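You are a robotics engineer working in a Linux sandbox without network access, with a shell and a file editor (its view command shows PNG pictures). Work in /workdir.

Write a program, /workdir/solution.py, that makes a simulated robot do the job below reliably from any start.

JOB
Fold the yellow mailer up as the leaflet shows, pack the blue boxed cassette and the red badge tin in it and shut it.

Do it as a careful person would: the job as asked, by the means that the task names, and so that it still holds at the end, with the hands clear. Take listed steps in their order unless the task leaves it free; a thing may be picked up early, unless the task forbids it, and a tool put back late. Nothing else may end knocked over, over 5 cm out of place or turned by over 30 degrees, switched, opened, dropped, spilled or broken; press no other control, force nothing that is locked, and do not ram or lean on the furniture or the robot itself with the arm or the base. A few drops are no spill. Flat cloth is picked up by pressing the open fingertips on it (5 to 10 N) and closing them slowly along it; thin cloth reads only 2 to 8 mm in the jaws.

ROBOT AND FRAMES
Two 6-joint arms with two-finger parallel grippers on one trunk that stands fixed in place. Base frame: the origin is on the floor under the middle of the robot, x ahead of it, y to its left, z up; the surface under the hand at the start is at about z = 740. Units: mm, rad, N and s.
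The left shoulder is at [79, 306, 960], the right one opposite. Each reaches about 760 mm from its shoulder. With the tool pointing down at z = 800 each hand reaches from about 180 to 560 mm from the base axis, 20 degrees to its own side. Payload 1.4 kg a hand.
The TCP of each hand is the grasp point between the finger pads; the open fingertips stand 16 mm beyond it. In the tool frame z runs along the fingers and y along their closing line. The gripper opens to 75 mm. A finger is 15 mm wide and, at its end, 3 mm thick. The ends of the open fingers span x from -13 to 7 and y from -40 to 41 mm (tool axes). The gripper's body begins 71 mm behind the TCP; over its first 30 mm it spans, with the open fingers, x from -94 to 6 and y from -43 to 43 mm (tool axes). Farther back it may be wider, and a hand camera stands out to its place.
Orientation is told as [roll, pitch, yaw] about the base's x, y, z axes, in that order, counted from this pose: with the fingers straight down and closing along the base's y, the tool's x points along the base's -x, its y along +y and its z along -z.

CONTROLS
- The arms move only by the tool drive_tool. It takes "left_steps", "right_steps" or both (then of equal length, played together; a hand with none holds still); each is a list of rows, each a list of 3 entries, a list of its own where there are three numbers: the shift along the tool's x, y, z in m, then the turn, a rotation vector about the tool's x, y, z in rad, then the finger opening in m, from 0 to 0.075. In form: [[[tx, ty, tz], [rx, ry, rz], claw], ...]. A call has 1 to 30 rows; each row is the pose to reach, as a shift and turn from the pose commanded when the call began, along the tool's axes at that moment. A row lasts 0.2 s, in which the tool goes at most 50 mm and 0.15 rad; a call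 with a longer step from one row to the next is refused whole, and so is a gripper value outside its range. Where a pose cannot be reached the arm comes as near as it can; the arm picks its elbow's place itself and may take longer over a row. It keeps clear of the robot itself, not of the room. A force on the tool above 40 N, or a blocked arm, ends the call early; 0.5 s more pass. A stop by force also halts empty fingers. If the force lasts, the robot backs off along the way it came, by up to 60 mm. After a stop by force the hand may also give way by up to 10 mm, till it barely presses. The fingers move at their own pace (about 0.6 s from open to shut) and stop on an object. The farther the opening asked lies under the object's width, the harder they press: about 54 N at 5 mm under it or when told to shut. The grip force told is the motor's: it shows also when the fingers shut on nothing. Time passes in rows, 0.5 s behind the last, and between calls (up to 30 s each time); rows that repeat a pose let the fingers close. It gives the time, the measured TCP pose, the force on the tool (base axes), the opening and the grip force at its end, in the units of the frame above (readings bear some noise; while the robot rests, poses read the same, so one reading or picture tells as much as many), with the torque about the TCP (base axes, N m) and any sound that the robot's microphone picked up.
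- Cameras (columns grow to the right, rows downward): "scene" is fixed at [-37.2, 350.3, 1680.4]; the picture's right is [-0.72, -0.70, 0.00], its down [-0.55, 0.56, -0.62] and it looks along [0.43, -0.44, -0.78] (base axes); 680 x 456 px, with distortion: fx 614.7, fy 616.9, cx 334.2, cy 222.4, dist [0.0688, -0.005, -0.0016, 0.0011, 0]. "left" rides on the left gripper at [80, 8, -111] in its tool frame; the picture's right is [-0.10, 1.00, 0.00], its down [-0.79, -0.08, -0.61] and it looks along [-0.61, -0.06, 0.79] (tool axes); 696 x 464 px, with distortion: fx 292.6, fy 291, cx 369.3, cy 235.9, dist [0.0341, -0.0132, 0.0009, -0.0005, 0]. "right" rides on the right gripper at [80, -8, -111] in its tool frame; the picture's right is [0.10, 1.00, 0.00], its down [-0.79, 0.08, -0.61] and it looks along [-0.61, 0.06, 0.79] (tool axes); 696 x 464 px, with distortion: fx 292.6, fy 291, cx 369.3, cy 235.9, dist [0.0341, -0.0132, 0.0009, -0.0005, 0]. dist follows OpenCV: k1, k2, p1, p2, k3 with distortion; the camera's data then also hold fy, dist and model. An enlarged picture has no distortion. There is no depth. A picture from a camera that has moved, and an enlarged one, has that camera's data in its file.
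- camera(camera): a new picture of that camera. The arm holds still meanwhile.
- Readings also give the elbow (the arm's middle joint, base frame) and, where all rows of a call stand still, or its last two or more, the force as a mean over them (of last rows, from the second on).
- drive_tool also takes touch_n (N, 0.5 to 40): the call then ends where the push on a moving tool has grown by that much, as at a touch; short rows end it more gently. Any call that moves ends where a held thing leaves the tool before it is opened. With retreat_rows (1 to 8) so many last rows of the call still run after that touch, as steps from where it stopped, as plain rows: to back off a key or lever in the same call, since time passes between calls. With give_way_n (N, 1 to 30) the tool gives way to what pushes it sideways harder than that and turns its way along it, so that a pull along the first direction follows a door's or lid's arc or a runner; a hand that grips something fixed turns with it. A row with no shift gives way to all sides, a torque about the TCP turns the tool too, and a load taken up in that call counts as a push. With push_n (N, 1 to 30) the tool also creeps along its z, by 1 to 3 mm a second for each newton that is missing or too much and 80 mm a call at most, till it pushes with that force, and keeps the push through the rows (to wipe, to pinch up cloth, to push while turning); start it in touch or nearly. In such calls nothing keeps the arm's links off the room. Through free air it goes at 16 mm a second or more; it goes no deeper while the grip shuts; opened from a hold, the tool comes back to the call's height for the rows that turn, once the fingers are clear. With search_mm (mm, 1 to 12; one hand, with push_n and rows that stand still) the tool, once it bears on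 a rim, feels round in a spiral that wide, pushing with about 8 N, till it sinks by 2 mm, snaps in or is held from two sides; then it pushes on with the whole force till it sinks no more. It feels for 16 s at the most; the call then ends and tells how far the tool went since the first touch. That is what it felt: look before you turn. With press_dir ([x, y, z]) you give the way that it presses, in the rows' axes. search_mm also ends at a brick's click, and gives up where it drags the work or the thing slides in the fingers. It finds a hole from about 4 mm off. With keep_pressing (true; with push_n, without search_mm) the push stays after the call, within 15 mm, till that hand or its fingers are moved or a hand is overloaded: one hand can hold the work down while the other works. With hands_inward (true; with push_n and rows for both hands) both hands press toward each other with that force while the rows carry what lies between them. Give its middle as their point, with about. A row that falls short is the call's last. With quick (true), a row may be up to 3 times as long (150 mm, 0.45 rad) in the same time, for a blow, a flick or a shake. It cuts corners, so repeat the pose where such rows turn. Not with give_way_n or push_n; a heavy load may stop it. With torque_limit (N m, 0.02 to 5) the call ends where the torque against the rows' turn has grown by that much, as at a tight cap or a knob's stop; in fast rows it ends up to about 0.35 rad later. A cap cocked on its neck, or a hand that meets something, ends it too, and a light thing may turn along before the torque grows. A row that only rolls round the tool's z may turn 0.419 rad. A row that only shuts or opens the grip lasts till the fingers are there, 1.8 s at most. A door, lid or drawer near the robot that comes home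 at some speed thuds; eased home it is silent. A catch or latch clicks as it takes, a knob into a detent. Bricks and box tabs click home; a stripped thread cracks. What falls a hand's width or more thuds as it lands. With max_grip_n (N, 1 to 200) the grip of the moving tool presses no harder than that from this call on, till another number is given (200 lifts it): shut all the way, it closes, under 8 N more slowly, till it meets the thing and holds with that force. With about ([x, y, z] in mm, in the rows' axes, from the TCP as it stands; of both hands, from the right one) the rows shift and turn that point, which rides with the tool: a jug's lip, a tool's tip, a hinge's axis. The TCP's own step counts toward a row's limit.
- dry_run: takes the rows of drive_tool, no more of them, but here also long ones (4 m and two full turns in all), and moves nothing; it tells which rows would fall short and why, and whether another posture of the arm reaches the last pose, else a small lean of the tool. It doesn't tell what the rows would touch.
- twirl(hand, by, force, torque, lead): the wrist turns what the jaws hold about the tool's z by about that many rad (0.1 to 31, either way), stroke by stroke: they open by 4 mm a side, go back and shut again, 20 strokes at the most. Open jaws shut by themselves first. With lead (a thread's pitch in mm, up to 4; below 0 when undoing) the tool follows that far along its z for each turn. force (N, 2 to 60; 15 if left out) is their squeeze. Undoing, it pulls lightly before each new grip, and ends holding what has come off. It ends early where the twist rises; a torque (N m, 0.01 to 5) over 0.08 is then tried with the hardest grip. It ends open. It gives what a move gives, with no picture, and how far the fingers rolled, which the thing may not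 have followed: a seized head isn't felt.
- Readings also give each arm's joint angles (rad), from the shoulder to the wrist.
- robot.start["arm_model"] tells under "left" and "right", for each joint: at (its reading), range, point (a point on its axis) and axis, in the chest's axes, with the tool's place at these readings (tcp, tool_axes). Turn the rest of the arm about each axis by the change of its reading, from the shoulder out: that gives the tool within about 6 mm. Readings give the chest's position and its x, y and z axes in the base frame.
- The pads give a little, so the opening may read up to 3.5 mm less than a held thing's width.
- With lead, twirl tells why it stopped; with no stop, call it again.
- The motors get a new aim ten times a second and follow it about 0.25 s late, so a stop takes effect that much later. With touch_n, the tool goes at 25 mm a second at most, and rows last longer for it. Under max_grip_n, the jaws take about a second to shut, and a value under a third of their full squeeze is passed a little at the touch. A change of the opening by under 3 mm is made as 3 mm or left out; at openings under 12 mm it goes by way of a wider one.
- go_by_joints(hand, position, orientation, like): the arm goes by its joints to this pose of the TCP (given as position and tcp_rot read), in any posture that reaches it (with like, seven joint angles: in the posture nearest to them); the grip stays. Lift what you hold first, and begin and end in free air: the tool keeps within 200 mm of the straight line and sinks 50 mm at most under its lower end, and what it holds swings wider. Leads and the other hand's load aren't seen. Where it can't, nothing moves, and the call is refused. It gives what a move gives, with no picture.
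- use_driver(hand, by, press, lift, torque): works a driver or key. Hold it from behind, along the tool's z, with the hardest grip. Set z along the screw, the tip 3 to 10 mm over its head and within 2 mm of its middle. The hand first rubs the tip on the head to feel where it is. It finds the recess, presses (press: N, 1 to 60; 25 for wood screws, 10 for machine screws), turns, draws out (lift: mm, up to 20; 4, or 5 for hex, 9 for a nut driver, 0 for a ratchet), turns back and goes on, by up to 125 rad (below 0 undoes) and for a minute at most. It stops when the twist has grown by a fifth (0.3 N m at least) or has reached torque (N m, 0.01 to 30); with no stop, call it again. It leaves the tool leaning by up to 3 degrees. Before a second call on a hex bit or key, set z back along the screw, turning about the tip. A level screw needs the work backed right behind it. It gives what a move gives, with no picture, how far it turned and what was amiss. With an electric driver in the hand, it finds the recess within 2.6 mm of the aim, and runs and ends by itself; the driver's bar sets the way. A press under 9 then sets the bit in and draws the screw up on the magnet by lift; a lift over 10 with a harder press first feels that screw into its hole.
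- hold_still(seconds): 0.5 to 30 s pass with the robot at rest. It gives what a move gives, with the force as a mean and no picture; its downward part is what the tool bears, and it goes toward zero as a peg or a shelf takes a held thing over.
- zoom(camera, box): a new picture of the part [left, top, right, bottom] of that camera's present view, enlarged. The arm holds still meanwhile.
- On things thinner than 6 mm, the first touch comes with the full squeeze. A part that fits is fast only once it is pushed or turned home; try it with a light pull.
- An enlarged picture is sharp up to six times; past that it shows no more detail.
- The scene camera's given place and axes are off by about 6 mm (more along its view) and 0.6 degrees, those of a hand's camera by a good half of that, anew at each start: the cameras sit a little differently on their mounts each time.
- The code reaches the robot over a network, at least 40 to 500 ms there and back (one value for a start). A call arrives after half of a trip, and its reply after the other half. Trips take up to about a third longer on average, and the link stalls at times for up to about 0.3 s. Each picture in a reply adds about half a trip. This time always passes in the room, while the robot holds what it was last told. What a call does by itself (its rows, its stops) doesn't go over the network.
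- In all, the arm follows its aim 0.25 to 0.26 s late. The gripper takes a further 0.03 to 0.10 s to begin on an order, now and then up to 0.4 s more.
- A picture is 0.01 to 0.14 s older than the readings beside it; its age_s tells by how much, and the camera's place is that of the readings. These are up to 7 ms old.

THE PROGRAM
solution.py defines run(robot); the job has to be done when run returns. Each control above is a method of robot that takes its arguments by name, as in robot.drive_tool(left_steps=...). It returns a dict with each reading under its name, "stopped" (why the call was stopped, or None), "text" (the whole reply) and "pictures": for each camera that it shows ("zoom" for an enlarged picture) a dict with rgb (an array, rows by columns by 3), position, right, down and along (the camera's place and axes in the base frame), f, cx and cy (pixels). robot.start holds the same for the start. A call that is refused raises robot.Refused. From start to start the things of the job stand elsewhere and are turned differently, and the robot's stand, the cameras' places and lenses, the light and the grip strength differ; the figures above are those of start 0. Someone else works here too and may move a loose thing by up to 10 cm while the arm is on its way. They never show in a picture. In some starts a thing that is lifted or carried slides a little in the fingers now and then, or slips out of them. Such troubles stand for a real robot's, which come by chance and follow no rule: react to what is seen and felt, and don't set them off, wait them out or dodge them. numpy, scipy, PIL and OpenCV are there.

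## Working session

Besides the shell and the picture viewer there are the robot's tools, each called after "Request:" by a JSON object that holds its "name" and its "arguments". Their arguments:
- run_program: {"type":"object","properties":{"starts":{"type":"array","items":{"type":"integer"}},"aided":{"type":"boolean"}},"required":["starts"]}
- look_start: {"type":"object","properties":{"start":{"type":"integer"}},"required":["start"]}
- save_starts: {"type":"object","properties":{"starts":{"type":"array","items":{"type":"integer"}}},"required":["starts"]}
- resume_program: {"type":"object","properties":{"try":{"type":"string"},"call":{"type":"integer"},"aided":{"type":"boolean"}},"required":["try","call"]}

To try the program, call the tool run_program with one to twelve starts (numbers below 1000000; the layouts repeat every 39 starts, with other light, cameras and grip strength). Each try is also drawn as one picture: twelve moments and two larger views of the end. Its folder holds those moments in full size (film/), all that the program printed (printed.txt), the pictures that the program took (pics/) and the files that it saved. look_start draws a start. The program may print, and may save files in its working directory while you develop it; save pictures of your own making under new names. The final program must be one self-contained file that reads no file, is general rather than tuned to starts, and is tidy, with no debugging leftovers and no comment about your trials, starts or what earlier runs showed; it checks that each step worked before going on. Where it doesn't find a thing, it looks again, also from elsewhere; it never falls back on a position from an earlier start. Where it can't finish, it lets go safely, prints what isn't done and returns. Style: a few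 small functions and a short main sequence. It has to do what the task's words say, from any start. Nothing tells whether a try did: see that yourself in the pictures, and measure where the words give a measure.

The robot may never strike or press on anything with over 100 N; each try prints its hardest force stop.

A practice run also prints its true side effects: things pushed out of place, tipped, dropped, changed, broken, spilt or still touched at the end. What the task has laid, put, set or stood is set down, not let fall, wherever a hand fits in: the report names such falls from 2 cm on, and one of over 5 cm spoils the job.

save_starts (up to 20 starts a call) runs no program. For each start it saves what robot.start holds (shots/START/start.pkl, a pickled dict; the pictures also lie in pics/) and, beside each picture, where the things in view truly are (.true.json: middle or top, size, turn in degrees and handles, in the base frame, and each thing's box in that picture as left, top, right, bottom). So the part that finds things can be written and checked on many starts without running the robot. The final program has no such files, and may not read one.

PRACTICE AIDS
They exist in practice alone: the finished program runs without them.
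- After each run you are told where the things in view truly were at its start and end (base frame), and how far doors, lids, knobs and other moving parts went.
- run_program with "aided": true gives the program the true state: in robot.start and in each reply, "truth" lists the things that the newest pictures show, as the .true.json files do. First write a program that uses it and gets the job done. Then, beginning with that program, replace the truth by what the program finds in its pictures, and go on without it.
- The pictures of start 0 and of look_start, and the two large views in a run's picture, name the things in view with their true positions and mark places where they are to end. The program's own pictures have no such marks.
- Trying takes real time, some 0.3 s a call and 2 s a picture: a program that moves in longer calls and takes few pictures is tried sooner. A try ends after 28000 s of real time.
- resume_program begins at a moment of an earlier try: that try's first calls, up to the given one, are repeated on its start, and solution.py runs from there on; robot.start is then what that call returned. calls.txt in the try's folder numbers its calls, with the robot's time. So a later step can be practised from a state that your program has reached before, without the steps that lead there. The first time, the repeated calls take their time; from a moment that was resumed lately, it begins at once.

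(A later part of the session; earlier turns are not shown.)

```bash
cd /workdir
for s in 0 7 13 17; do echo == $s; ./lg 062:$s "rolling the right" 150 | grep -vE "look [lr]+ " | sed -E 's/ (fe|be)[LR]=[0-9]+//g; s/ (lid|win[LR])=-?[0-9]+//g' | head -n 12; done;  for s in 2 3 10 19 5 15; do echo == $s; ./lg 062:$s "rolling the right" 150 | grep -E "over|ironed|squeezed .*top|PROBLEM" | sed -E 's/ (fe|be)[LR]=[0-9]+//g; s/ (lid|win[LR])=-?[0-9]+//g' | head -n 6; done
```

```text
== 0
[388] STEP rolling the right wall t=731.1
[405] nipped l tips [-0 80 5 -0 82 5] lead [0 -1 -13] F [-0 -2 18] gap 2.7 front=91 back=89
[412] over r tips [-14 -78 71 -14 -78 71] lead [2 8 6] F [0 -14 -1] gap 0.0 outR=91 topR=12 innR=29
[415] ironed r tips [-10 -63 -3 -10 -63 -3] lead [-2 9 71] F [-5 -20 32] gap 0.0 outR=59 topR=6 innR=29
[419] raised r tips [-5 -74 49 -5 -48 77] lead [2 -4 -4] F [1 -5 -0] gap 38.1 outR=90 topR=17 innR=53
[422] bent r tips [-4 -72 27 -4 -47 55] lead [2 -6 -7] F [-4 2 7] gap 38.1 outR=87 innR=98
[427] squeezed r tips [-2 -81 2 -2 -71 3] lead [-1 -4 -5] F [-8 0 25] gap 9.7 outR=90 topR=59 innR=120
[435] pressed 0 r tips [-2 -76 63 -2 -76 63] lead [3 -0 8] F [-10 0 25] gap 0.0 innR=87
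 [441] row 5 (right hand): FORCE 43 N | 
[442] pressed 0 r tips [-28 -76 64 -28 -76 64] lead [0 0 0] F [-7 -1 16] gap 0.3 innR=88
[450] pressed 0 r tips [20 -77 63 20 -77 63] lead [2 -0 7] F [-10 0 25] gap 0.0 innR=88
[452] PROBLEM the tabs do not click into their slots press_home:1215 < roll_side:1196 < roll_right:1237 t=862.6
== 7
[378] STEP rolling the right wall t=668.9
[395] nipped l tips [5 78 7 5 81 7] lead [-13 0 -15] F [-8 4 19] gap 2.4 back=93
[402] over r tips [-14 -72 76 -14 -72 76] lead [1 2 1] F [5 -4 -1] gap 0.0 back=92 outR=90 topR=8 innR=50
[405] ironed r tips [-20 -39 48 -20 -39 48] lead [8 -15 20] F [-2 -18 31] gap 0.0 back=92 outR=90 topR=70
[409] raised r tips [-1 -77 48 -1 -51 75] lead [-1 -0 -2] F [-1 -1 -4] gap 37.9 back=92 outR=88 topR=40
[412] bent r tips [-1 -77 24 -2 -51 51] lead [-1 -2 -4] F [-0 -1 6] gap 37.9 outR=89 topR=62 innR=69
[418] squeezed r tips [2 -78 5 2 -69 5] lead [-4 -7 -7] F [-7 1 16] gap 8.9 outR=90 topR=61 innR=118
[424] pressed 0 r tips [2 -67 64 2 -67 64] lead [1 -6 6] F [-8 -0 24] gap 0.0 outR=58 topR=42 innR=76
[433] pressed 0 r tips [-24 -72 63 -24 -72 63] lead [3 -1 7] F [-8 -3 24] gap 0.0 front=83 outR=53 topR=43 innR=76
[441] pressed 0 r tips [24 -70 63 24 -70 63] lead [3 -3 6] F [-9 -3 23] gap 0.0 outR=55 topR=43 innR=77
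[443] PROBLEM the tabs do not click into their slots press_home:1215 < roll_side:1196 < roll_right:1237 t=798.0
 [465] row 7 (left hand): FORCE 40 N | 
== 13
[390] STEP rolling the right wall t=678.0
[406] nipped l tips [1 81 5 1 83 5] lead [-0 -1 -14] F [-2 -0 16] gap 2.6 front=86 back=92
[413] over r tips [-11 -77 72 -11 -77 72] lead [-1 7 5] F [2 -13 -1] gap 0.0 outR=91 topR=13 innR=31
 [415] row 9 (right hand): FORCE 43 N | 
[416] ironed r tips [-9 -68 0 -9 -68 0] lead [0 0 0] F [-3 -8 9] gap 0.0 outR=57 topR=6 innR=31
[420] raised r tips [-1 -73 50 -2 -47 78] lead [-1 -4 -4] F [2 -2 -2] gap 38.1 outR=90 topR=15 innR=53
[423] bent r tips [-2 -75 26 -2 -49 54] lead [-0 -4 -7] F [1 -0 5] gap 38.3 back=88 outR=89 topR=19 innR=108
[429] squeezed r tips [1 -77 2 1 -67 2] lead [-4 -8 -4] F [-2 3 9] gap 9.7 outR=90 topR=59 innR=120
[435] pressed 0 r tips [-0 -73 62 -0 -73 62] lead [3 1 9] F [-9 -2 24] gap 0.0 back=88 outR=50 innR=88
[442] pressed 0 r tips [-26 -74 61 -26 -74 61] lead [3 2 9] F [-4 -1 27] gap 0.0 back=88 innR=89
[448] pressed 0 r tips [22 -73 62 22 -73 62] lead [1 1 9] F [-11 -1 25] gap 0.0 back=88 innR=89
[450] PROBLEM the tabs do not click into their slots press_home:1215 < roll_side:1196 < roll_right:1237 t=796.4
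== 17
[426] STEP rolling the right wall t=705.0
[442] nipped l tips [6 78 4 6 81 4] lead [-10 0 -11] F [-4 1 18] gap 2.6 front=92 back=92
[449] over r tips [-13 -71 75 -13 -71 75] lead [1 1 2] F [2 -3 -0] gap 0.0 outR=89 topR=1
[452] ironed r tips [-17 -33 49 -17 -33 49] lead [4 -21 19] F [-4 -10 29] gap 0.0 outR=90 topR=68
[456] raised r tips [1 -75 49 1 -49 76] lead [-3 -2 -3] F [-0 -1 -4] gap 37.7 outR=87 innR=45
[459] bent r tips [-1 -78 23 -1 -51 50] lead [-1 -1 -3] F [-0 -0 5] gap 38.0 front=86 outR=86 topR=61 innR=70
[465] squeezed r tips [-1 -79 5 -1 -70 5] lead [-2 -6 -7] F [-6 1 19] gap 9.0 front=86 outR=90 topR=71 innR=109
[472] pressed 0 r tips [-1 -75 62 -1 -75 62] lead [2 0 9] F [-9 -2 24] gap 0.0 front=86 outR=50 topR=49 innR=72
[481] pressed 0 r tips [-27 -76 62 -27 -76 62] lead [3 1 8] F [-5 -0 22] gap 0.0 front=86 topR=49 innR=72
[490] pressed 0 r tips [22 -75 62 22 -75 62] lead [2 2 8] F [-7 -1 20] gap 0.0 front=86 topR=49 innR=72
[492] PROBLEM the tabs do not click into their slots press_home:1215 < roll_side:1196 < roll_right:1237 t=828.0
[515] nipped l tips [2 78 7 2 81 7] lead [-2 1 -13] F [-5 4 18] gap 2.6 front=93 topR=44 innR=62
== 2
[400] over r tips [-12 -70 78 -12 -70 78] lead [-0 -0 -1] F [3 -3 -3] gap 0.0 outR=90 topR=8 innR=54
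[403] ironed r tips [-16 -38 48 -16 -38 48] lead [4 -16 20] F [-1 -19 31] gap 0.0 outR=90 topR=69
[415] squeezed r tips [-2 -80 2 -2 -71 2] lead [-0 -5 -4] F [-5 -0 15] gap 9.4 front=86 outR=90 topR=76 innR=105
[441] over l tips [-12 74 74 -12 74 74] lead [-0 -4 3] F [-0 10 2] gap 0.0 topR=85 innR=96 outL=91 topL=13 innL=32
[444] ironed l tips [-13 34 45 -13 34 45] lead [1 20 23] F [-1 18 30] gap 0.0 topR=85 innR=96 outL=91 topL=99 innL=24
[455] squeezed l tips [-0 71 5 -0 80 5] lead [-2 5 -7] F [-4 2 14] gap 9.2 topR=85 innR=95 outL=90 topL=73 innL=107
== 3
[404] over r tips [-10 -70 79 -10 -70 79] lead [-2 -0 -2] F [5 -5 -1] gap 0.0 outR=90 topR=13 innR=46
[407] ironed r tips [-11 -36 50 -11 -36 50] lead [-1 -18 18] F [1 -21 30] gap 0.0 outR=90 topR=70
[420] squeezed r tips [-1 -79 3 -1 -69 3] lead [-2 -6 -5] F [-7 -1 14] gap 9.6 front=88 outR=90 topR=78 innR=103
[444] over l tips [-14 70 78 -14 70 78] lead [1 -0 -1] F [-4 4 5] gap 0.0 outL=88 topL=1
[447] ironed l tips [-15 34 47 -15 34 47] lead [2 20 21] F [-1 13 29] gap 0.0 outL=91 topL=99
[459] squeezed l tips [-1 72 5 -1 81 5] lead [-2 4 -7] F [-6 1 14] gap 8.6 outL=90 topL=72 innL=108
== 10
[345] over r tips [-11 -75 74 -11 -75 74] lead [-1 5 3] F [3 -11 -1] gap 0.0 outR=91 topR=14 innR=28
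[347] ironed r tips [-7 -48 66 -7 -48 66] lead [0 0 0] F [0 -6 8] gap 0.0 outR=91 topR=64 innR=27
[359] squeezed r tips [-1 -76 3 -1 -66 4] lead [-1 -9 -6] F [-7 0 15] gap 9.5 front=88 outR=90 topR=80 innR=100
[383] over l tips [-12 75 74 -12 75 74] lead [-0 -5 3] F [2 8 -1] gap 0.0 topR=85 innR=95 outL=90 topL=10 innL=28
[386] ironed l tips [-13 36 45 -13 36 45] lead [1 18 23] F [1 15 29] gap 0.0 topR=85 innR=95 outL=91 topL=99 innL=24
[398] squeezed l tips [0 70 5 0 79 5] lead [-3 6 -7] F [-2 -2 11] gap 9.2 topR=85 innR=95 outL=90 topL=75 innL=105
== 19
[422] over r tips [-9 -69 79 -9 -69 79] lead [-4 -1 -2] F [5 -5 -3] gap 0.0 outR=90 topR=11 innR=47
[425] ironed r tips [-9 -35 49 -9 -35 49] lead [-3 -19 19] F [-2 -21 32] gap 0.0 outR=90 topR=70
[438] squeezed r tips [-2 -80 3 -2 -71 3] lead [-0 -5 -5] F [-7 0 17] gap 8.7 front=87 back=87 outR=90 topR=72 innR=108
[464] over l tips [-12 74 75 -12 74 75] lead [0 -4 2] F [-4 8 4] gap 0.0 topR=85 innR=95 outL=90 topL=11 innL=33
[467] ironed l tips [-15 31 46 -15 31 46] lead [3 23 22] F [-2 10 27] gap 0.0 topR=85 innR=95 outL=91 topL=99 innL=25
[480] squeezed l tips [-0 73 5 -0 82 5] lead [-2 3 -7] F [-2 -2 14] gap 8.6 topR=86 innR=95 outL=90 topL=73 innL=107
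== 5
[444] over r tips [-11 -78 71 -11 -78 71] lead [-2 8 6] F [1 -15 1] gap 0.0 outR=91 topR=15 innR=32
[447] ironed r tips [-15 -35 51 -15 -35 51] lead [2 -19 17] F [0 -9 28] gap 0.0 outR=90 topR=70
[459] squeezed r tips [-2 -81 2 -2 -72 2] lead [0 -4 -4] F [-7 -1 22] gap 9.1 front=87 outR=90 topR=80 innR=100
[486] over l tips [-13 72 78 -13 72 78] lead [1 -2 -1] F [0 3 3] gap 0.0 outL=90 topL=5 innL=24
[489] ironed l tips [-12 34 44 -12 34 44] lead [0 20 24] F [-2 15 30] gap 0.0 outL=91 topL=99 innL=21
[501] squeezed l tips [1 72 5 1 80 5] lead [-3 4 -7] F [-4 4 11] gap 8.4 outL=90 topL=73 innL=107
== 15
[448] over r tips [-12 -76 71 -12 -76 71] lead [0 6 6] F [3 -12 -1] gap 0.0 outR=90 topR=10 innR=24
[450] ironed r tips [-5 -50 67 -5 -50 67] lead [0 0 0] F [-0 -6 8] gap 0.0 outR=91 topR=60 innR=18
[462] squeezed r tips [-1 -79 3 -1 -70 3] lead [-2 -6 -5] F [-4 2 15] gap 9.2 outR=90 topR=76 innR=104
[489] over l tips [-13 71 79 -13 71 79] lead [1 -1 -2] F [-5 6 3] gap 0.0 topR=82 innR=99 outL=90 topL=6 innL=30
[492] ironed l tips [-17 29 45 -17 29 45] lead [4 25 24] F [-3 11 27] gap 0.0 topR=82 innR=99 outL=91 topL=99 innL=23
[504] squeezed l tips [2 69 6 2 78 6] lead [-4 7 -8] F [1 -5 12] gap 8.9 topR=82 innR=98 outL=90 topL=73 innL=107
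```

```bash
cd /workdir; for s in 2 3 10 19; do ./lg 062:$s "bending the left" 170 | grep -E "PROBLEM" | head -n 1; done; for s in 5 15; do echo == $s; ./lg 062:$s "moving the box" 170 | sed -E 's/ (top|inn|fe|be)[LR][= ][0-9\/]+!?//g' ; done
```

```text
[564] PROBLEM the right hand cannot reach [471 -166 855] readings_for:679 < swing:729 < twist_wing:1412 < fold_wing:1456 t=1084.2
[571] PROBLEM the right hand cannot reach [476 -167 856] readings_for:679 < swing:729 < twist_wing:1412 < fold_wing:1456 t=999.1
[479] PROBLEM the left hand cannot reach [483 169 855] readings_for:679 < swing:729 < twist_wing:1412 < fold_wing:1456 t=856.1
[563] PROBLEM the left hand cannot reach [470 170 854] readings_for:679 < swing:729 < twist_wing:1412 < fold_wing:1456 t=990.8
== 5
[515] STEP moving the box t=943.1
[522] look l [88] 0s box [413 -145 -93] err [-3 5 1]
[530] look lr [87] 0s box [389 5 -89] err [-1 8 1]
[530] STEP packing the cassette t=967.8
[533] seek cassette 0.95 upright (([437.8, 261.3]), ([0.2])) ([447.0, 256.0, 783.0], -90.0, 90)
[536] closer cassette 0.95 (([438.8, 265.3]), ([0.4])) ([447.0, 256.0, 783.0], -90.0, 90)
[540] grasped l tips [45 255 52 62 255 52] lead [0 0 -1] F [0 -1 2] gap 16.7 ('blu', [447.0, 256.0, 783.0], -91.0, 90) ('red', [369.0, -427.0, 749.0], 145.0, 0)
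[545] stood l tips [13 -0 45 28 -0 52] lead [2 0 3] F [-2 -0 7] gap 16.7 ('blu', [419.0, 4.0, 778.0], -90.0, 115) ('red', [369.0, -427.0, 749.0], 145.0, 0)
[550] packed? cassette 0.96 flat (([403.9, 3.9]), ([0.6])) ([408.0, 4.0, 751.0], -90.0, 180)
[553] look l [87] 0s box [390 5 -89] err [-2 8 1]
[553] STEP packing the tin t=1010.1
[556] seek tin 0.9 flat (([365.4, -413.9]), ([0])) ([369.0, -427.0, 749.0], 145.0, 0)
[560] closer tin 0.89 (([370.1, -418 ]), ([0])) ([369.0, -427.0, 749.0], 145.0, 0)
[564] grasped r tips [-10 -435 3 -47 -403 3] lead [1 1 -1] F [-4 2 3] gap 48.6 ('blu', [408.0, 4.0, 751.0], -90.0, 180) ('red', [365.0, -423.0, 749.0], 146.0, 0)
[570] stood r tips [27 -1 25 -22 -0 24] lead [0 1 5] F [-5 -4 8] gap 48.6 ('blu', [408.0, 4.0, 751.0], -90.0, 180) ('red', [402.0, -5.0, 769.0], -174.0, 1)
[575] packed? tin 0.95 flat (([393.3, 8.8]), ([0])) ([402.0, -5.0, 769.0], -174.0, 0)
[578] look r [77, 17] 1s box [385 5 -88] err [-7 7 2]
[578] STEP moving the box to the middle t=1050.4
[578] STEP bending the left wing t=1050.4
[584] look l [75, 12] 1s box [387 4 -89] err [-5 7 1]
[584] PROBLEM the left hand cannot reach [468 175 855] readings_for:679 < swing:729 < twist_wing:1412 < fold_wing:1456 t=1061.0
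[592] look lr [84] 1s box [391 5 -89] err [-1 8 1]
[597] look l [87] 0s box [391 3 -89] err [-1 6 1]
[603] twisted l tips [68 67 114 67 73 115] lead [-1 -1 -1] F [-4 6 -0] gap 6.1 winL=94
[606] look l [89] 0s box [393 3 -89] err [1 6 1] winL 46/48
[615] squeezed l tips [67 37 113 77 37 108] lead [2 -1 1] F [3 1 1] gap 11.0 lid=-27 winL=170
[618] look l [87] 0s box [391 1 -90] err [-2 4 0] lid -28/-29 winL 102
[622] STEP bending the right wing t=1143.4
[627] look r [81] 0s box [389 4 -89] err [-4 9 1]
[627] PROBLEM the right hand cannot reach [474 -165 855] readings_for:679 < swing:729 < twist_wing:1412 < fold_wing:1456 t=1152.0
[635] look lr [85] 0s box [392 2 -89] err [-1 7 1]
[640] look r [78, 11] 1s box [391 3 -89] err [-2 7 1]
[640] PROBLEM the right hand cannot reach [476 -166 855] readings_for:679 < swing:729 < twist_wing:1412 < fold_wing:1456 t=1171.5
[648] look lr [85] 0s box [393 2 -89] err [0 6 1]
[653] look r [80] 0s box [393 3 -90] err [-0 6 1]
[653] PROBLEM the right hand cannot reach [476 -167 856] readings_for:679 < swing:729 < twist_wing:1412 < fold_wing:1456 t=1191.3
[661] look lr [83] 0s box [392 3 -90] err [-1 6 1]
[667] look r [78, 17] 0s box [392 4 -90] err [-1 6 1]
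[673] twisted r tips [66 -73 115 67 -67 114] lead [-1 0 -1] F [-4 -6 -0] gap 6.1 winR=94
[676] look r [80, 80, 21, 21] 1s box [395 4 -90] err [1 6 1] lid -21/-24 winR 45/46
[686] squeezed r tips [74 -38 109 64 -38 113] lead [1 1 0] F [-3 -1 2] gap 10.6 winR=170
[689] look r [77, 77, 76, 20] 2s box [391 5 -89] err [-4 7 2] lid -26/-28 winR 100
[693] STEP shutting the lid t=1276.8
[696] look lr [83] 0s box [393 5 -90] err [-2 7 1]
[701] look l [88] 0s box [390 5 -91] err [-1 6 1]
[727] cupped l tips [-42 -18 70 -0 -18 81] lead [13 -2 2] F [-2 -2 6] gap 43.3 lid=79 tuck=114
[729] low l tips [-66 -20 69 4 -20 74] lead [-12 2 -7] F [-4 4 8] gap 69.5 lid=80 tuck=98
[732] shut l tips [-66 -20 68 4 -20 72] lead [-12 2 -6] F [-4 3 13] gap 69.5 lid=81 tuck=97
[739] look lr [78, 79, 78, 79] 10s box [388 5 -92] err [-1 6 1] lid 82 tuck 87
DONE 1351.6
== 15
[519] STEP moving the box t=953.6
[525] look l [89] 0s box [420 -124 -89] err [1 0 -1]
[533] look lr [87] 0s box [387 5 -89] err [5 4 0]
[533] STEP packing the cassette t=976.2
[536] seek cassette 0.96 upright (([393.7, 269.1]), ([1.8])) ([392.0, 268.0, 783.0], -90.0, 90)
[540] closer cassette 0.96 (([393.5, 272.7]), ([0.3])) ([392.0, 268.0, 783.0], -90.0, 90)
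[544] grasped l tips [5 263 52 21 263 52] lead [-0 0 -1] F [1 0 -0] gap 16.5 ('blu', [394.0, 267.0, 784.0], -88.0, 90) ('red', [367.0, -414.0, 749.0], -17
[549] stood l tips [14 -0 45 29 0 52] lead [1 0 3] F [-5 6 6] gap 16.5 ('blu', [410.0, 6.0, 778.0], -88.0, 114) ('red', [367.0, -414.0, 74
[554] packed? cassette 0.98 flat (([398.2, 2.1]), ([1.4])) ([396.0, 7.0, 751.0], -88.0, 180)
[557] look l [87] 0s box [385 4 -89] err [3 3 -0]
[557] STEP packing the tin t=1019.6
[560] seek tin 0.83 flat (([361.6, -401.9]), ([0])) ([367.0, -414.0, 749.0], -175.0, 0)
[564] closer tin 0.87 (([365.3, -407.2]), ([0])) ([367.0, -414.0, 749.0], -175.0, 0)
[567] grasped r tips [-11 -422 3 -47 -390 3] lead [1 -0 -0] F [-4 1 3] gap 48.3 ('blu', [396.0, 7.0, 751.0], -88.0, 180) ('red', [363.0, -
[573] stood r tips [26 -1 24 -22 -0 24] lead [1 1 6] F [-6 -6 8] gap 48.3 ('blu', [396.0, 7.0, 751.0], -88.0, 180) ('red', [391.0, -4.0, 7
[578] packed? tin 0.92 flat (([388.2, 6.6]), ([0])) ([391.0, -3.0, 769.0], -134.0, 0)
[581] look r [79, 20] 1s box [381 4 -88] err [-2 3 1]
[581] STEP moving the box to the middle t=1058.0
[581] STEP bending the left wing t=1058.0
[588] look l [70, 13] 1s box [384 4 -89] err [2 3 -0]
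[588] PROBLEM the left hand cannot reach [466 175 854] readings_for:679 < swing:729 < twist_wing:1412 < fold_wing:1456 t=1070.0
[596] look lr [84] 1s box [387 5 -89] err [5 4 -0]
[601] look l [87] 0s box [388 5 -89] err [5 3 0]
[601] PROBLEM the left hand cannot reach [468 177 855] readings_for:679 < swing:729 < twist_wing:1412 < fold_wing:1456 t=1090.0
[609] look lr [83] 1s box [388 6 -89] err [5 4 -0]
[615] look l [88] 0s box [388 5 -89] err [5 3 -0]
[615] PROBLEM the left hand cannot reach [469 177 855] readings_for:679 < swing:729 < twist_wing:1412 < fold_wing:1456 t=1110.8
[623] look lr [84] 0s box [389 6 -89] err [6 4 -0]
[628] look l [87] 0s box [389 5 -89] err [5 3 -0]
[628] PROBLEM the left hand cannot reach [469 177 855] readings_for:679 < swing:729 < twist_wing:1412 < fold_wing:1456 t=1130.4
[636] look lr [85] 0s box [389 6 -89] err [5 4 -0]
[642] look l [88] 0s box [389 5 -89] err [5 3 -0]
[648] twisted l tips [67 67 113 67 72 114] lead [0 -0 -0] F [-4 6 -1] gap 5.4 winL=95
[651] look l [88] 0s box [392 5 -90] err [7 3 -1] lid -23/-26 winL 48/48
[659] squeezed l tips [70 38 116 80 38 111] lead [0 -2 0] F [2 2 1] gap 11.1 lid=-27 winL=169
[662] look l [85] 0s box [388 3 -91] err [2 1 -1] winL 103
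[666] STEP bending the right wing t=1213.5
[672] look r [74, 16] 0s box [384 5 -90] err [-1 4 1]
[678] twisted r tips [66 -73 115 67 -68 114] lead [-0 1 -1] F [-3 -6 0] gap 5.4 winR=94
[681] look r [78, 78, 18, 18] 1s box [385 5 -90] err [-1 4 1] winR 44/45
[690] squeezed r tips [79 -39 110 69 -39 114] lead [1 1 0] F [-5 -2 2] gap 10.8 winR=170
[693] look r [75, 75, 15, 15] 2s box [383 7 -89] err [-5 6 1] winR 100
[697] STEP shutting the lid t=1288.5
[700] look lr [82] 0s box [390 4 -90] err [3 3 -0]
[705] look l [86] 0s box [389 4 -91] err [4 3 -0]
[732] cupped l tips [-44 -18 70 -1 -18 82] lead [11 -2 1] F [-2 -4 4] gap 45.1 lid=76 tuck=110
[734] low l tips [-64 -21 69 5 -20 73] lead [-13 2 -7] F [-5 4 9] gap 69.7 lid=80 tuck=98
[737] shut l tips [-65 -21 68 4 -20 72] lead [-13 3 -6] F [-3 2 14] gap 69.4 lid=81 tuck=98
[744] look lr [73, 73, 73, 73] 9s box [386 5 -91] err [4 3 -0] lid 82 tuck 87
DONE 1366.6
```

View /workdir/runs/062_start5/film.png

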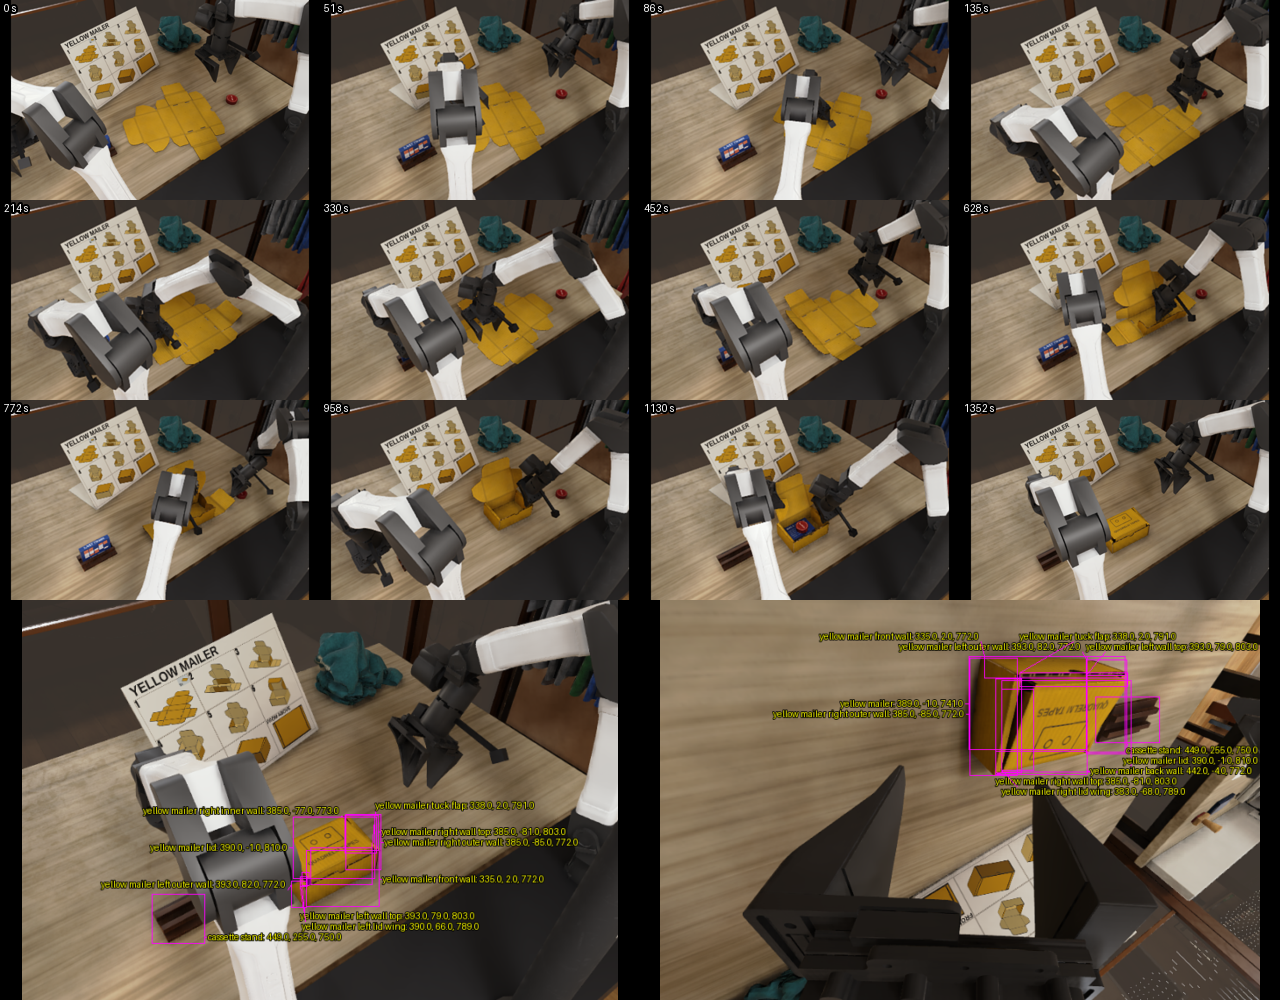

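```bash
cd /workdir && wc -l dev/*.py && cat build.sh && cat dev/head.py && cat dev/a_geom.py
```

```text
   225 dev/a_geom.py
   400 dev/b_vision.py
    20 dev/base0.py
   159 dev/c_rig.py
   462 dev/d_fold.py
   196 dev/dbg.py
   292 dev/e_pack.py
   111 dev/f_main.py
    64 dev/flat.py
     5 dev/head.py
    28 dev/kin.py
    85 dev/mock.py
    45 dev/off.py
     7 dev/rect.py
    39 dev/x1.py
    48 dev/x2.py
    18 dev/x3.py
    18 dev/x4.py
    15 dev/x5.py
    10 dev/x6.py
    28 dev/x_common.py
  2275 total
#!/bin/bash
# build.sh ['python lines']  -> development build;  build.sh final -> final build
cd /workdir
if [ "$1" = final ]; then
  cat dev/head.py dev/a_geom.py dev/b_vision.py dev/c_rig.py dev/d_fold.py dev/e_pack.py dev/f_main.py | grep -v -E '^\s*(watch\(|trace\(|self\.shares)' > solution.py
else
  (cat dev/a_geom.py dev/b_vision.py dev/c_rig.py dev/d_fold.py dev/e_pack.py dev/f_main.py dev/dbg.py; echo; echo "$1") > solution.py
fi
python3 -c "import ast;ast.parse(open('solution.py').read())"; python3 -m pyflakes solution.py 2>/dev/null | head
"""Folds a roll-end mailer, packs the cassette and the badge tin in it, and shuts it.

A model of the mailer's panels is fitted to the cameras' pictures, together with the errors of the arms and the
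cameras. Each step works from that model, checks its result, and is tried again where it failed.
"""
import cv2
import numpy as np
from scipy.ndimage import map_coordinates
from scipy.optimize import minimize
from scipy.spatial.transform import Rotation

X, Y, Z = np.eye(3)
TABLE = 740.0
HALF_CARD = 1.4


class Failed(Exception):
    """A step could not be done."""


# ---------------------------------------------------------------- frames (4 x 4; mm, degrees)

def unit(v):
    return np.asarray(v, float) / np.linalg.norm(v)


def frame(rot=None, pos=(0, 0, 0)):
    t = np.eye(4)
    t[:3, :3] = np.eye(3) if rot is None else rot
    t[:3, 3] = pos
    return t


def shift(x=0, y=0, z=0):
    return frame(pos=(x, y, z))


def turn(axis, angle, about=(0, 0, 0)):
    rot = cv2.Rodrigues(np.asarray(axis, float) * np.radians(angle))[0]
    return frame(rot, about - rot @ about)


def twist(v):
    """The small move given by a shift (mm) and a rotation vector (degrees)."""
    return frame(cv2.Rodrigues(np.radians(v[3:]))[0], v[:3])


def inv(t):
    return frame(t[:3, :3].T, -t[:3, :3].T @ t[:3, 3])


def carry(t, points):
    return np.asarray(points, float) @ t[:3, :3].T + t[:3, 3]


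def rotvec(t):
    return Rotation.from_matrix(t[:3, :3]).as_rotvec(degrees=True)


def apart(a, b):
    """Distance and angle between two frames."""
    return np.linalg.norm(a[:3, 3] - b[:3, 3]), np.linalg.norm(rotvec(inv(a) @ b))


def block(xs, ys, zs):
    return np.array([(x, y, z) for x in xs for y in ys for z in zs], float)


def polar(radius, angle):
    return radius * np.array([np.cos(np.radians(angle)), np.sin(np.radians(angle))])


def between(a, b, part):
    d = inv(a) @ b
    return a @ twist(np.r_[d[:3, 3], rotvec(d)] * part)


# ---------------------------------------------------------------- the mailer's die cut

def mirrored(half):
    return half + [(-x, y) for x, y in half[::-1] if x]


def die_cut():
    """Panel name -> parent, point on its crease, the crease's axis, outline in the flat blank.

    The blank's x runs along the box to its right, y toward the lid. Outlines run anticlockwise.
    """
    notch = [(11, -115.5), (10, -111), (7.7, -107.6), (4.4, -105.3), (0, -104.4)][::-1]
    panels = {
        'base': (None, (0, 0), X, mirrored([(83.2, -54), (83.2, 54)])),
        'front': ('base', (0, -54), -X, mirrored(notch + [(80, -115.5), (80, -54)])),
        'back': ('base', (0, 54), X, mirrored([(80, 54), (80, 114.8)])),
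        'lid': ('back', (0, 114.8), X, mirrored([(72, 114.8), (72, 219.5)])),
        'tuck': ('lid', (0, 219.5), X, mirrored([(68, 219.5), (68, 250), (66.5, 260.2), (62, 268),
                                                 (56.4, 272), (50, 274.5), (42, 275.2)]))}
    ear = [(80, 58), (126.3, 58), (130, 62), (130, 97.8), (105, 112), (80, 113.3)]
    wing = [(72, 117.5), (81, 119), (88.6, 122), (98, 128.2), (109.2, 139.6), (121.5, 156.8),
            (124.6, 162.3), (124.5, 195), (72, 213.4)]
    sides = {'front ear': ('front', 80, [(x, -y) for x, y in ear[::-1]]),
             'back ear': ('back', 80, ear),
             'wing': ('lid', 72, wing),
             'outer': ('base', 83.2, [(83.2, -55.6), (144.4, -55.6), (144.4, 55.6), (83.2, 55.6)]),
             'top': ('outer', 144.4, [(144.4, -52), (151, -52), (151, 52), (144.4, 52)]),
             'inner': ('top', 151, [(151, -51.8), (210.5, -48.6), (210.5, 48.6), (151, 51.8)])}
    for s in (1, -1):
        for name, (parent, x, outline) in sides.items():
            panels[name, s] = ((parent, s) if parent in sides else parent, (s * x, 0), -s * Y,
                               [(s * u, v) for u, v in outline[::s]])
    return {name: (parent, np.array([*point, 0.0]), axis, np.array(outline, float))
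            for name, (parent, point, axis, outline) in panels.items()}


PANELS = die_cut()
NAMES = list(PANELS)


def branch(name):
    """The numbers of a panel and of all that hang on it."""
    return [NAMES.index(name)] + [k for child in NAMES if PANELS[child][0] == name for k in branch(child)]


BRANCHES = {name: branch(name) for name in NAMES}
OUTLINES = {name: np.pad(panel[3], ((0, 0), (0, 1))) for name, panel in PANELS.items()}
SLOTS = [np.array([(x - 2.7, y - 11.6), (x - 2.7, y + 11.6), (x + 2.7, y + 11.6), (x + 2.7, y - 11.6)])
         for x in (-77, 77) for y in (-28.5, 28.5)]


def panel_map():
    """Which panel lies where in the flat blank: 2 cells a millimetre, -1 for none."""
    cells = np.full((1200, 1200), -1, np.int16)
    for k, (*_, outline) in enumerate(PANELS.values()):
        cv2.fillPoly(cells, [np.round(outline * 2 + 600).astype(np.int32)], k)
    return cells


PANEL_MAP = panel_map()


def panel_at(points):
    cell = np.clip(np.nan_to_num(points[..., :2]) * 2 + 600.5, 0, 1199).astype(int)
    return PANEL_MAP[cell[..., 1], cell[..., 0]]


CARD_POINTS = np.array([(x, y, 0.0) for x in range(-203, 210, 14) for y in range(-108, 275, 14)])
CARD_POINTS = CARD_POINTS[panel_at(CARD_POINTS) >= 0]
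CARD_OWNER = panel_at(CARD_POINTS)


def edge_samples():
    """Points along the panels' edges, their outward normals, their panels, and the panels beyond."""
    found = []
    outlines = [(k, p[3]) for k, p in enumerate(PANELS.values())] + [(0, slot) for slot in SLOTS]
    for k, outline in outlines:
        for a, b in zip(outline, np.roll(outline, -1, 0)):
            count = int(np.linalg.norm(b - a) / 5 + 0.3)
            normal = unit([b[1] - a[1], a[0] - b[0], 0])
            found += [(np.r_[a + (b - a) * (i + 0.5) / count, 0], normal, k) for i in range(count)]
    points, normals, owner = map(np.array, zip(*found))
    beyond = panel_at(points + normals)
    return points, normals, owner, np.where(beyond == owner, -1, beyond)


EDGE_POINTS, EDGE_NORMALS, EDGE_OWNER, EDGE_BEYOND = edge_samples()


def folded(base, angles):
    """Each panel's frame, which takes points of the flat blank to where they are now."""
    frames = {'base': base}
    for name, angle in zip(NAMES[1:], angles):
        parent, point, axis, _ = PANELS[name]
        frames[name] = frames[parent] @ turn(axis, angle, point)
    return frames


# ---------------------------------------------------------------- arms

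TOOL_DOWN = np.diag([-1.0, 1.0, -1.0])
JOINTS = [0, 1, 3, 4, 5, 6]
TIP = 15.5


def read_pose(reply, hand):
    rot = Rotation.from_euler('xyz', reply[hand + '_tcp_rot']).as_matrix() @ TOOL_DOWN
    return frame(rot, reply[hand + '_position'])


def hand_hulls(gap):
    """Convex pieces of a hand in its tool frame: two fingers, the body, the wrist, the camera."""
    finger = np.array([(7, 0, 16), (7, 3, 16), (-4, 0, 16), (-4, 3, 16), (7, 0, -71), (7, 25, -71),
                       (7, 25, -58), (-78, 0, -58), (-78, 25, -58), (-95, 0, -71), (-95, 25, -71)], float)
    return [(finger + (0, gap / 2, 0)) * (1, s, 1) for s in (1, -1)] + [
        block((-95, 7), (-45, 45), (-101, -61)), block((-76, -12), (-32, 32), (-260, -101)),
        block((62, 102), (-24, 24), (-135, -95)), block((-12, 70), (-12, 12), (-135, -112))]


class Chain:
    """One arm's kinematics; angles in degrees."""

    def __init__(self, model, chest):
        self.zero = np.degrees(model['at'])[JOINTS]
        self.limits = np.degrees(model['range'])[JOINTS].T
        self.points = np.array(model['point'])[JOINTS] + chest
        self.axes = np.array([unit(model['axis'][j]) for j in JOINTS])
        rot = Rotation.from_matrix(np.transpose(model['tool_axes'])).as_matrix()
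        self.tool = frame(rot, np.add(model['tcp'], chest))

    def links(self, q):
        frames = [np.eye(4)]
        for axis, angle, point in zip(self.axes, q - self.zero, self.points):
            frames.append(frames[-1] @ turn(axis, angle, point))
        return frames[1:]

    def pose(self, q):
        return self.links(q)[-1] @ self.tool

    def solve(self, goal, q):
        """Joint angles that reach a pose, sought from q on, and by how much they miss it."""
        for _ in range(40):
            links = self.links(q)
            now = links[-1] @ self.tool
            error = np.r_[(goal[:3, 3] - now[:3, 3]) / 4, rotvec(goal @ inv(now))]
            if abs(error).max() < 0.005:
                break
            axes = np.array([t[:3, :3] @ a for t, a in zip(links, self.axes)])
            arms = now[:3, 3] - np.array([carry(t, p) for t, p in zip(links, self.points)])
            jac = np.hstack([np.radians(np.cross(axes, arms)) / 4, axes]).T
            step = np.linalg.solve(jac.T @ jac + 1e-3 * np.eye(6), jac.T @ error)
            q = np.clip(q + step * min(1, 25 / abs(step).max()), *self.limits)
        return q, abs(error).max()
```

```bash
cd /workdir && cat dev/c_rig.py
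```

```text
# ---------------------------------------------------------------- moving and looking

HANDS = ('left', 'right')
SIDE = {'left': 1, 'right': -1}
OTHER = {'left': 'right', 'right': 'left'}


def pose_at(spot, hand, point, lean=0, pitch=0, yaw=0, finger=0):
    """The tool pose with the fingertips at a point (ahead, to the hand's own side, up) from spot.

    The hand leans to its own side, pitches toward its camera and yaws inward. With finger, the point
    is not between the tips but so far toward the outer one.
    """
    s = SIDE[hand]
    return (spot @ shift(point[0], s * point[1], point[2]) @ turn(Z, -s * yaw) @ turn(X, -s * lean)
            @ turn(Y, -pitch) @ frame(TOOL_DOWN) @ shift(-1.5, -s * finger, -TIP))


class Rig:
    """The robot, driven in true poses."""

    def __init__(self, robot):
        self.robot, self.world, self.clicks = robot, World(robot.start), 0
        self.note(robot.start)
        self.command = dict(self.joints)
        self.opening = {h: 75.0 for h in HANDS}
        self.carrying, self.holder, self.places = None, None, {}

    def note(self, reply):
        self.reply = reply
        self.clicks += str(reply.get('heard')).count('click')
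        self.gaps = {h: reply[h + '_finger_gap'] for h in HANDS}
        self.joints = {h: chain.solve(read_pose(reply, h), np.degrees(reply[h + '_joint angles'])[JOINTS])[0]
                       for h, chain in self.world.chains.items()}

    def pose(self, hand):
        return self.world.tool(hand, self.joints[hand])

    def tip(self, hand):
        return carry(self.pose(hand), (1.5, 0, TIP))

    def aim(self, hand):
        return self.world.tool(hand, self.command[hand])

    def readings_for(self, hand, pose, near):
        """The joint readings at which the tool truly has this pose."""
        offsets = self.world.x[self.world.OFFSETS[hand]]
        for first in (near, self.command[hand]):
            q, miss = self.world.chains[hand].solve(pose, first + offsets)
            if miss < 1:
                return q - offsets
        raise Failed(f'the {hand} hand cannot reach {np.round(pose[:3, 3])}')

    def play(self, tracks, **options):
        """Plays rows of (joint readings, opening) for one hand or both. Tells why it stopped, if it did."""
        chains = self.world.chains
        while len(next(iter(tracks.values()))):
            leap = np.array([apart(chains[h].pose(self.command[h]), chains[h].pose(t[0][0])) for h, t in tracks.items()])
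            count, steps = int((leap / (45, 8)).max()), {}
            tracks = {h: [(q, t[0][1]) for q in np.linspace(self.command[h], t[0][0], count + 2)[1:-1]] + t
                      for h, t in tracks.items()}
            for hand, track in tracks.items():
                moves = [inv(chains[hand].pose(self.command[hand])) @ chains[hand].pose(q) for q, _ in track[:30]]
                steps[hand + '_steps'] = [[(t[:3, 3] / 1000).tolist(), np.radians(rotvec(t)).tolist(), gap / 1000]
                                          for t, (_, gap) in zip(moves, track)]
                self.command[hand], self.opening[hand] = track[:30][-1]
            self.note(self.robot.drive_tool(**steps, **options))
            stopped, done = self.reply['stopped'], 30
            short = [h for h in tracks if f'{h} hand out of reach' in self.reply['text']]
            self.command.update({h: self.joints[h] for h in (tracks if stopped else short)})
            if stopped and 'held thing' in stopped and not self.carrying:
                done = 1 + np.argmin(sum(abs(np.array([q for q, _ in t[:30]]) - self.joints[h]).sum(1) for h, t in tracks.items()))
            elif stopped and not {'touch_n', 'push_n'} & set(options):
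                raise Failed(stopped)
            elif stopped or short:
                return stopped or 'out of reach'
            tracks = {h: t[done:] for h, t in tracks.items()}
        return None

    def move(self, speed=25, rest=0, left=None, right=None, **options):
        """Straight moves through waypoints, each a pose or (pose, opening); speed is in mm a row."""
        routes = {h: r if isinstance(r, list) else [r] for h, r in zip(HANDS, (left, right)) if r is not None}
        now = {h: (self.aim(h), self.opening[h]) for h in routes}
        tracks = {h: [] for h in routes}
        for k in range(max(map(len, routes.values()))):
            goals = {h: r[min(k, len(r) - 1)] for h, r in routes.items()}
            goals = {h: g if isinstance(g, tuple) else (g, now[h][1]) for h, g in goals.items()}
            spans = np.array([apart(now[h][0], goals[h][0]) for h in routes])
            count = int(np.ceil(max(spans[:, 0].max() / speed, spans[:, 1].max() / min(7, 0.6 * speed), 0.01)))
            for h, track in tracks.items():
                (a, gap_a), (b, gap_b) = now[h], goals[h]
                for part in np.arange(1, count + 1) / count:
                    q = self.readings_for(h, between(a, b, part), track[-1][0] if track else self.command[h])
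                    track.append((q, gap_a + (gap_b - gap_a) * part))
            now = goals
        return self.play({h: t + t[-1:] * rest for h, t in tracks.items()}, **options)

    def swing(self, left=None, right=None):
        """Goes through free air, joint by joint, to a pose or (pose, opening)."""
        goals = {h: g if isinstance(g, tuple) else (g, self.opening[h])
                 for h, g in zip(HANDS, (left, right)) if g is not None}
        ends = {h: self.readings_for(h, g[0], self.world.chains[h].zero) for h, g in goals.items()}
        count = 2
        for h, end in ends.items():
            poses = [self.world.chains[h].pose(q) for q in np.linspace(self.command[h], end, 11)]
            count = max(count, int(np.ceil(10 * (np.array([apart(*p) for p in zip(poses, poses[1:])]) / (42, 7.5)).max())))
        self.play({h: [(q, goals[h][1]) for q in np.linspace(self.command[h], end, count + 1)[1:]]
                   for h, end in ends.items()}, **({} if self.carrying else {'max_grip_n': 200}))
        for h in ends:
            distance, angle = apart(self.pose(h), self.aim(h))
            if distance > 12 or angle > 5:
                self.command[h] = self.joints[h]

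    def settle(self, hand, pose, within=2, gain=0.5):
        """Creeps on till the tool is at the pose. In free air it overshoots; against a load the gain may be 1."""
        for _ in range(3):
            error = pose[:3, 3] - self.pose(hand)[:3, 3]
            if np.linalg.norm(error) < within:
                break
            self.move(rest=1, **{hand: shift(*np.clip(gain * error, -12, 12)) @ self.aim(hand)})

    def track(self, left, right):
        """Takes both hands through poses against a load; each leads by as much as it has trailed so far."""
        leads = {h: np.zeros(3) for h in HANDS}
        for goals in zip(left, right):
            self.move(speed=8, rest=1, **{h: (shift(*leads[h]) @ pose, opening) for h, (pose, opening) in zip(HANDS, goals)})
            for h, (pose, _) in zip(HANDS, goals):
                leads[h] = np.clip(leads[h] + 0.8 * (pose[:3, 3] - self.pose(h)[:3, 3]), -22, 22)

    def press(self, hand, force, route=None, rest=7, **options):
        """Presses straight down, on the spot or along a route."""
        self.holder = hand if options.get('keep_pressing') else self.holder
        self.move(rest=rest, push_n=force, press_dir=(-self.aim(hand)[2, :3]).tolist(),
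                  **{hand: self.aim(hand) if route is None else route}, **options)

    def wait(self, seconds):
        for part in np.diff([*range(0, seconds, 30), seconds]):
            self.note(self.robot.hold_still(seconds=int(part)))

    def rebase(self, hand):
        """Pressing shifts the commanded pose by an unknown amount; this sets it anew, in free air."""
        pose = self.world.chains[hand].pose(self.joints[hand])
        self.command[hand] = self.joints[hand]
        angles = Rotation.from_matrix(pose[:3, :3] @ TOOL_DOWN).as_euler('xyz')
        self.note(self.robot.go_by_joints(hand=hand, position=pose[:3, 3].tolist(), orientation=angles.tolist()))

    def spot(self):
        """The mailer's frame, turned by quarter turns so that its x points away from the robot."""
        return self.world.box() @ turn(Z, -90 * np.round(self.world.x[2] / 90))

    def view(self, camera, reply=None):
        reply = reply or self.robot.camera(camera=camera)
        self.clicks += str(reply.get('heard')).count('click')
        return self.world.masked(View(camera, reply['pictures'][camera], self.joints, self.gaps))

    def look(self, *cameras):
        return self.world.locate([self.view(c) for c in cameras])
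```

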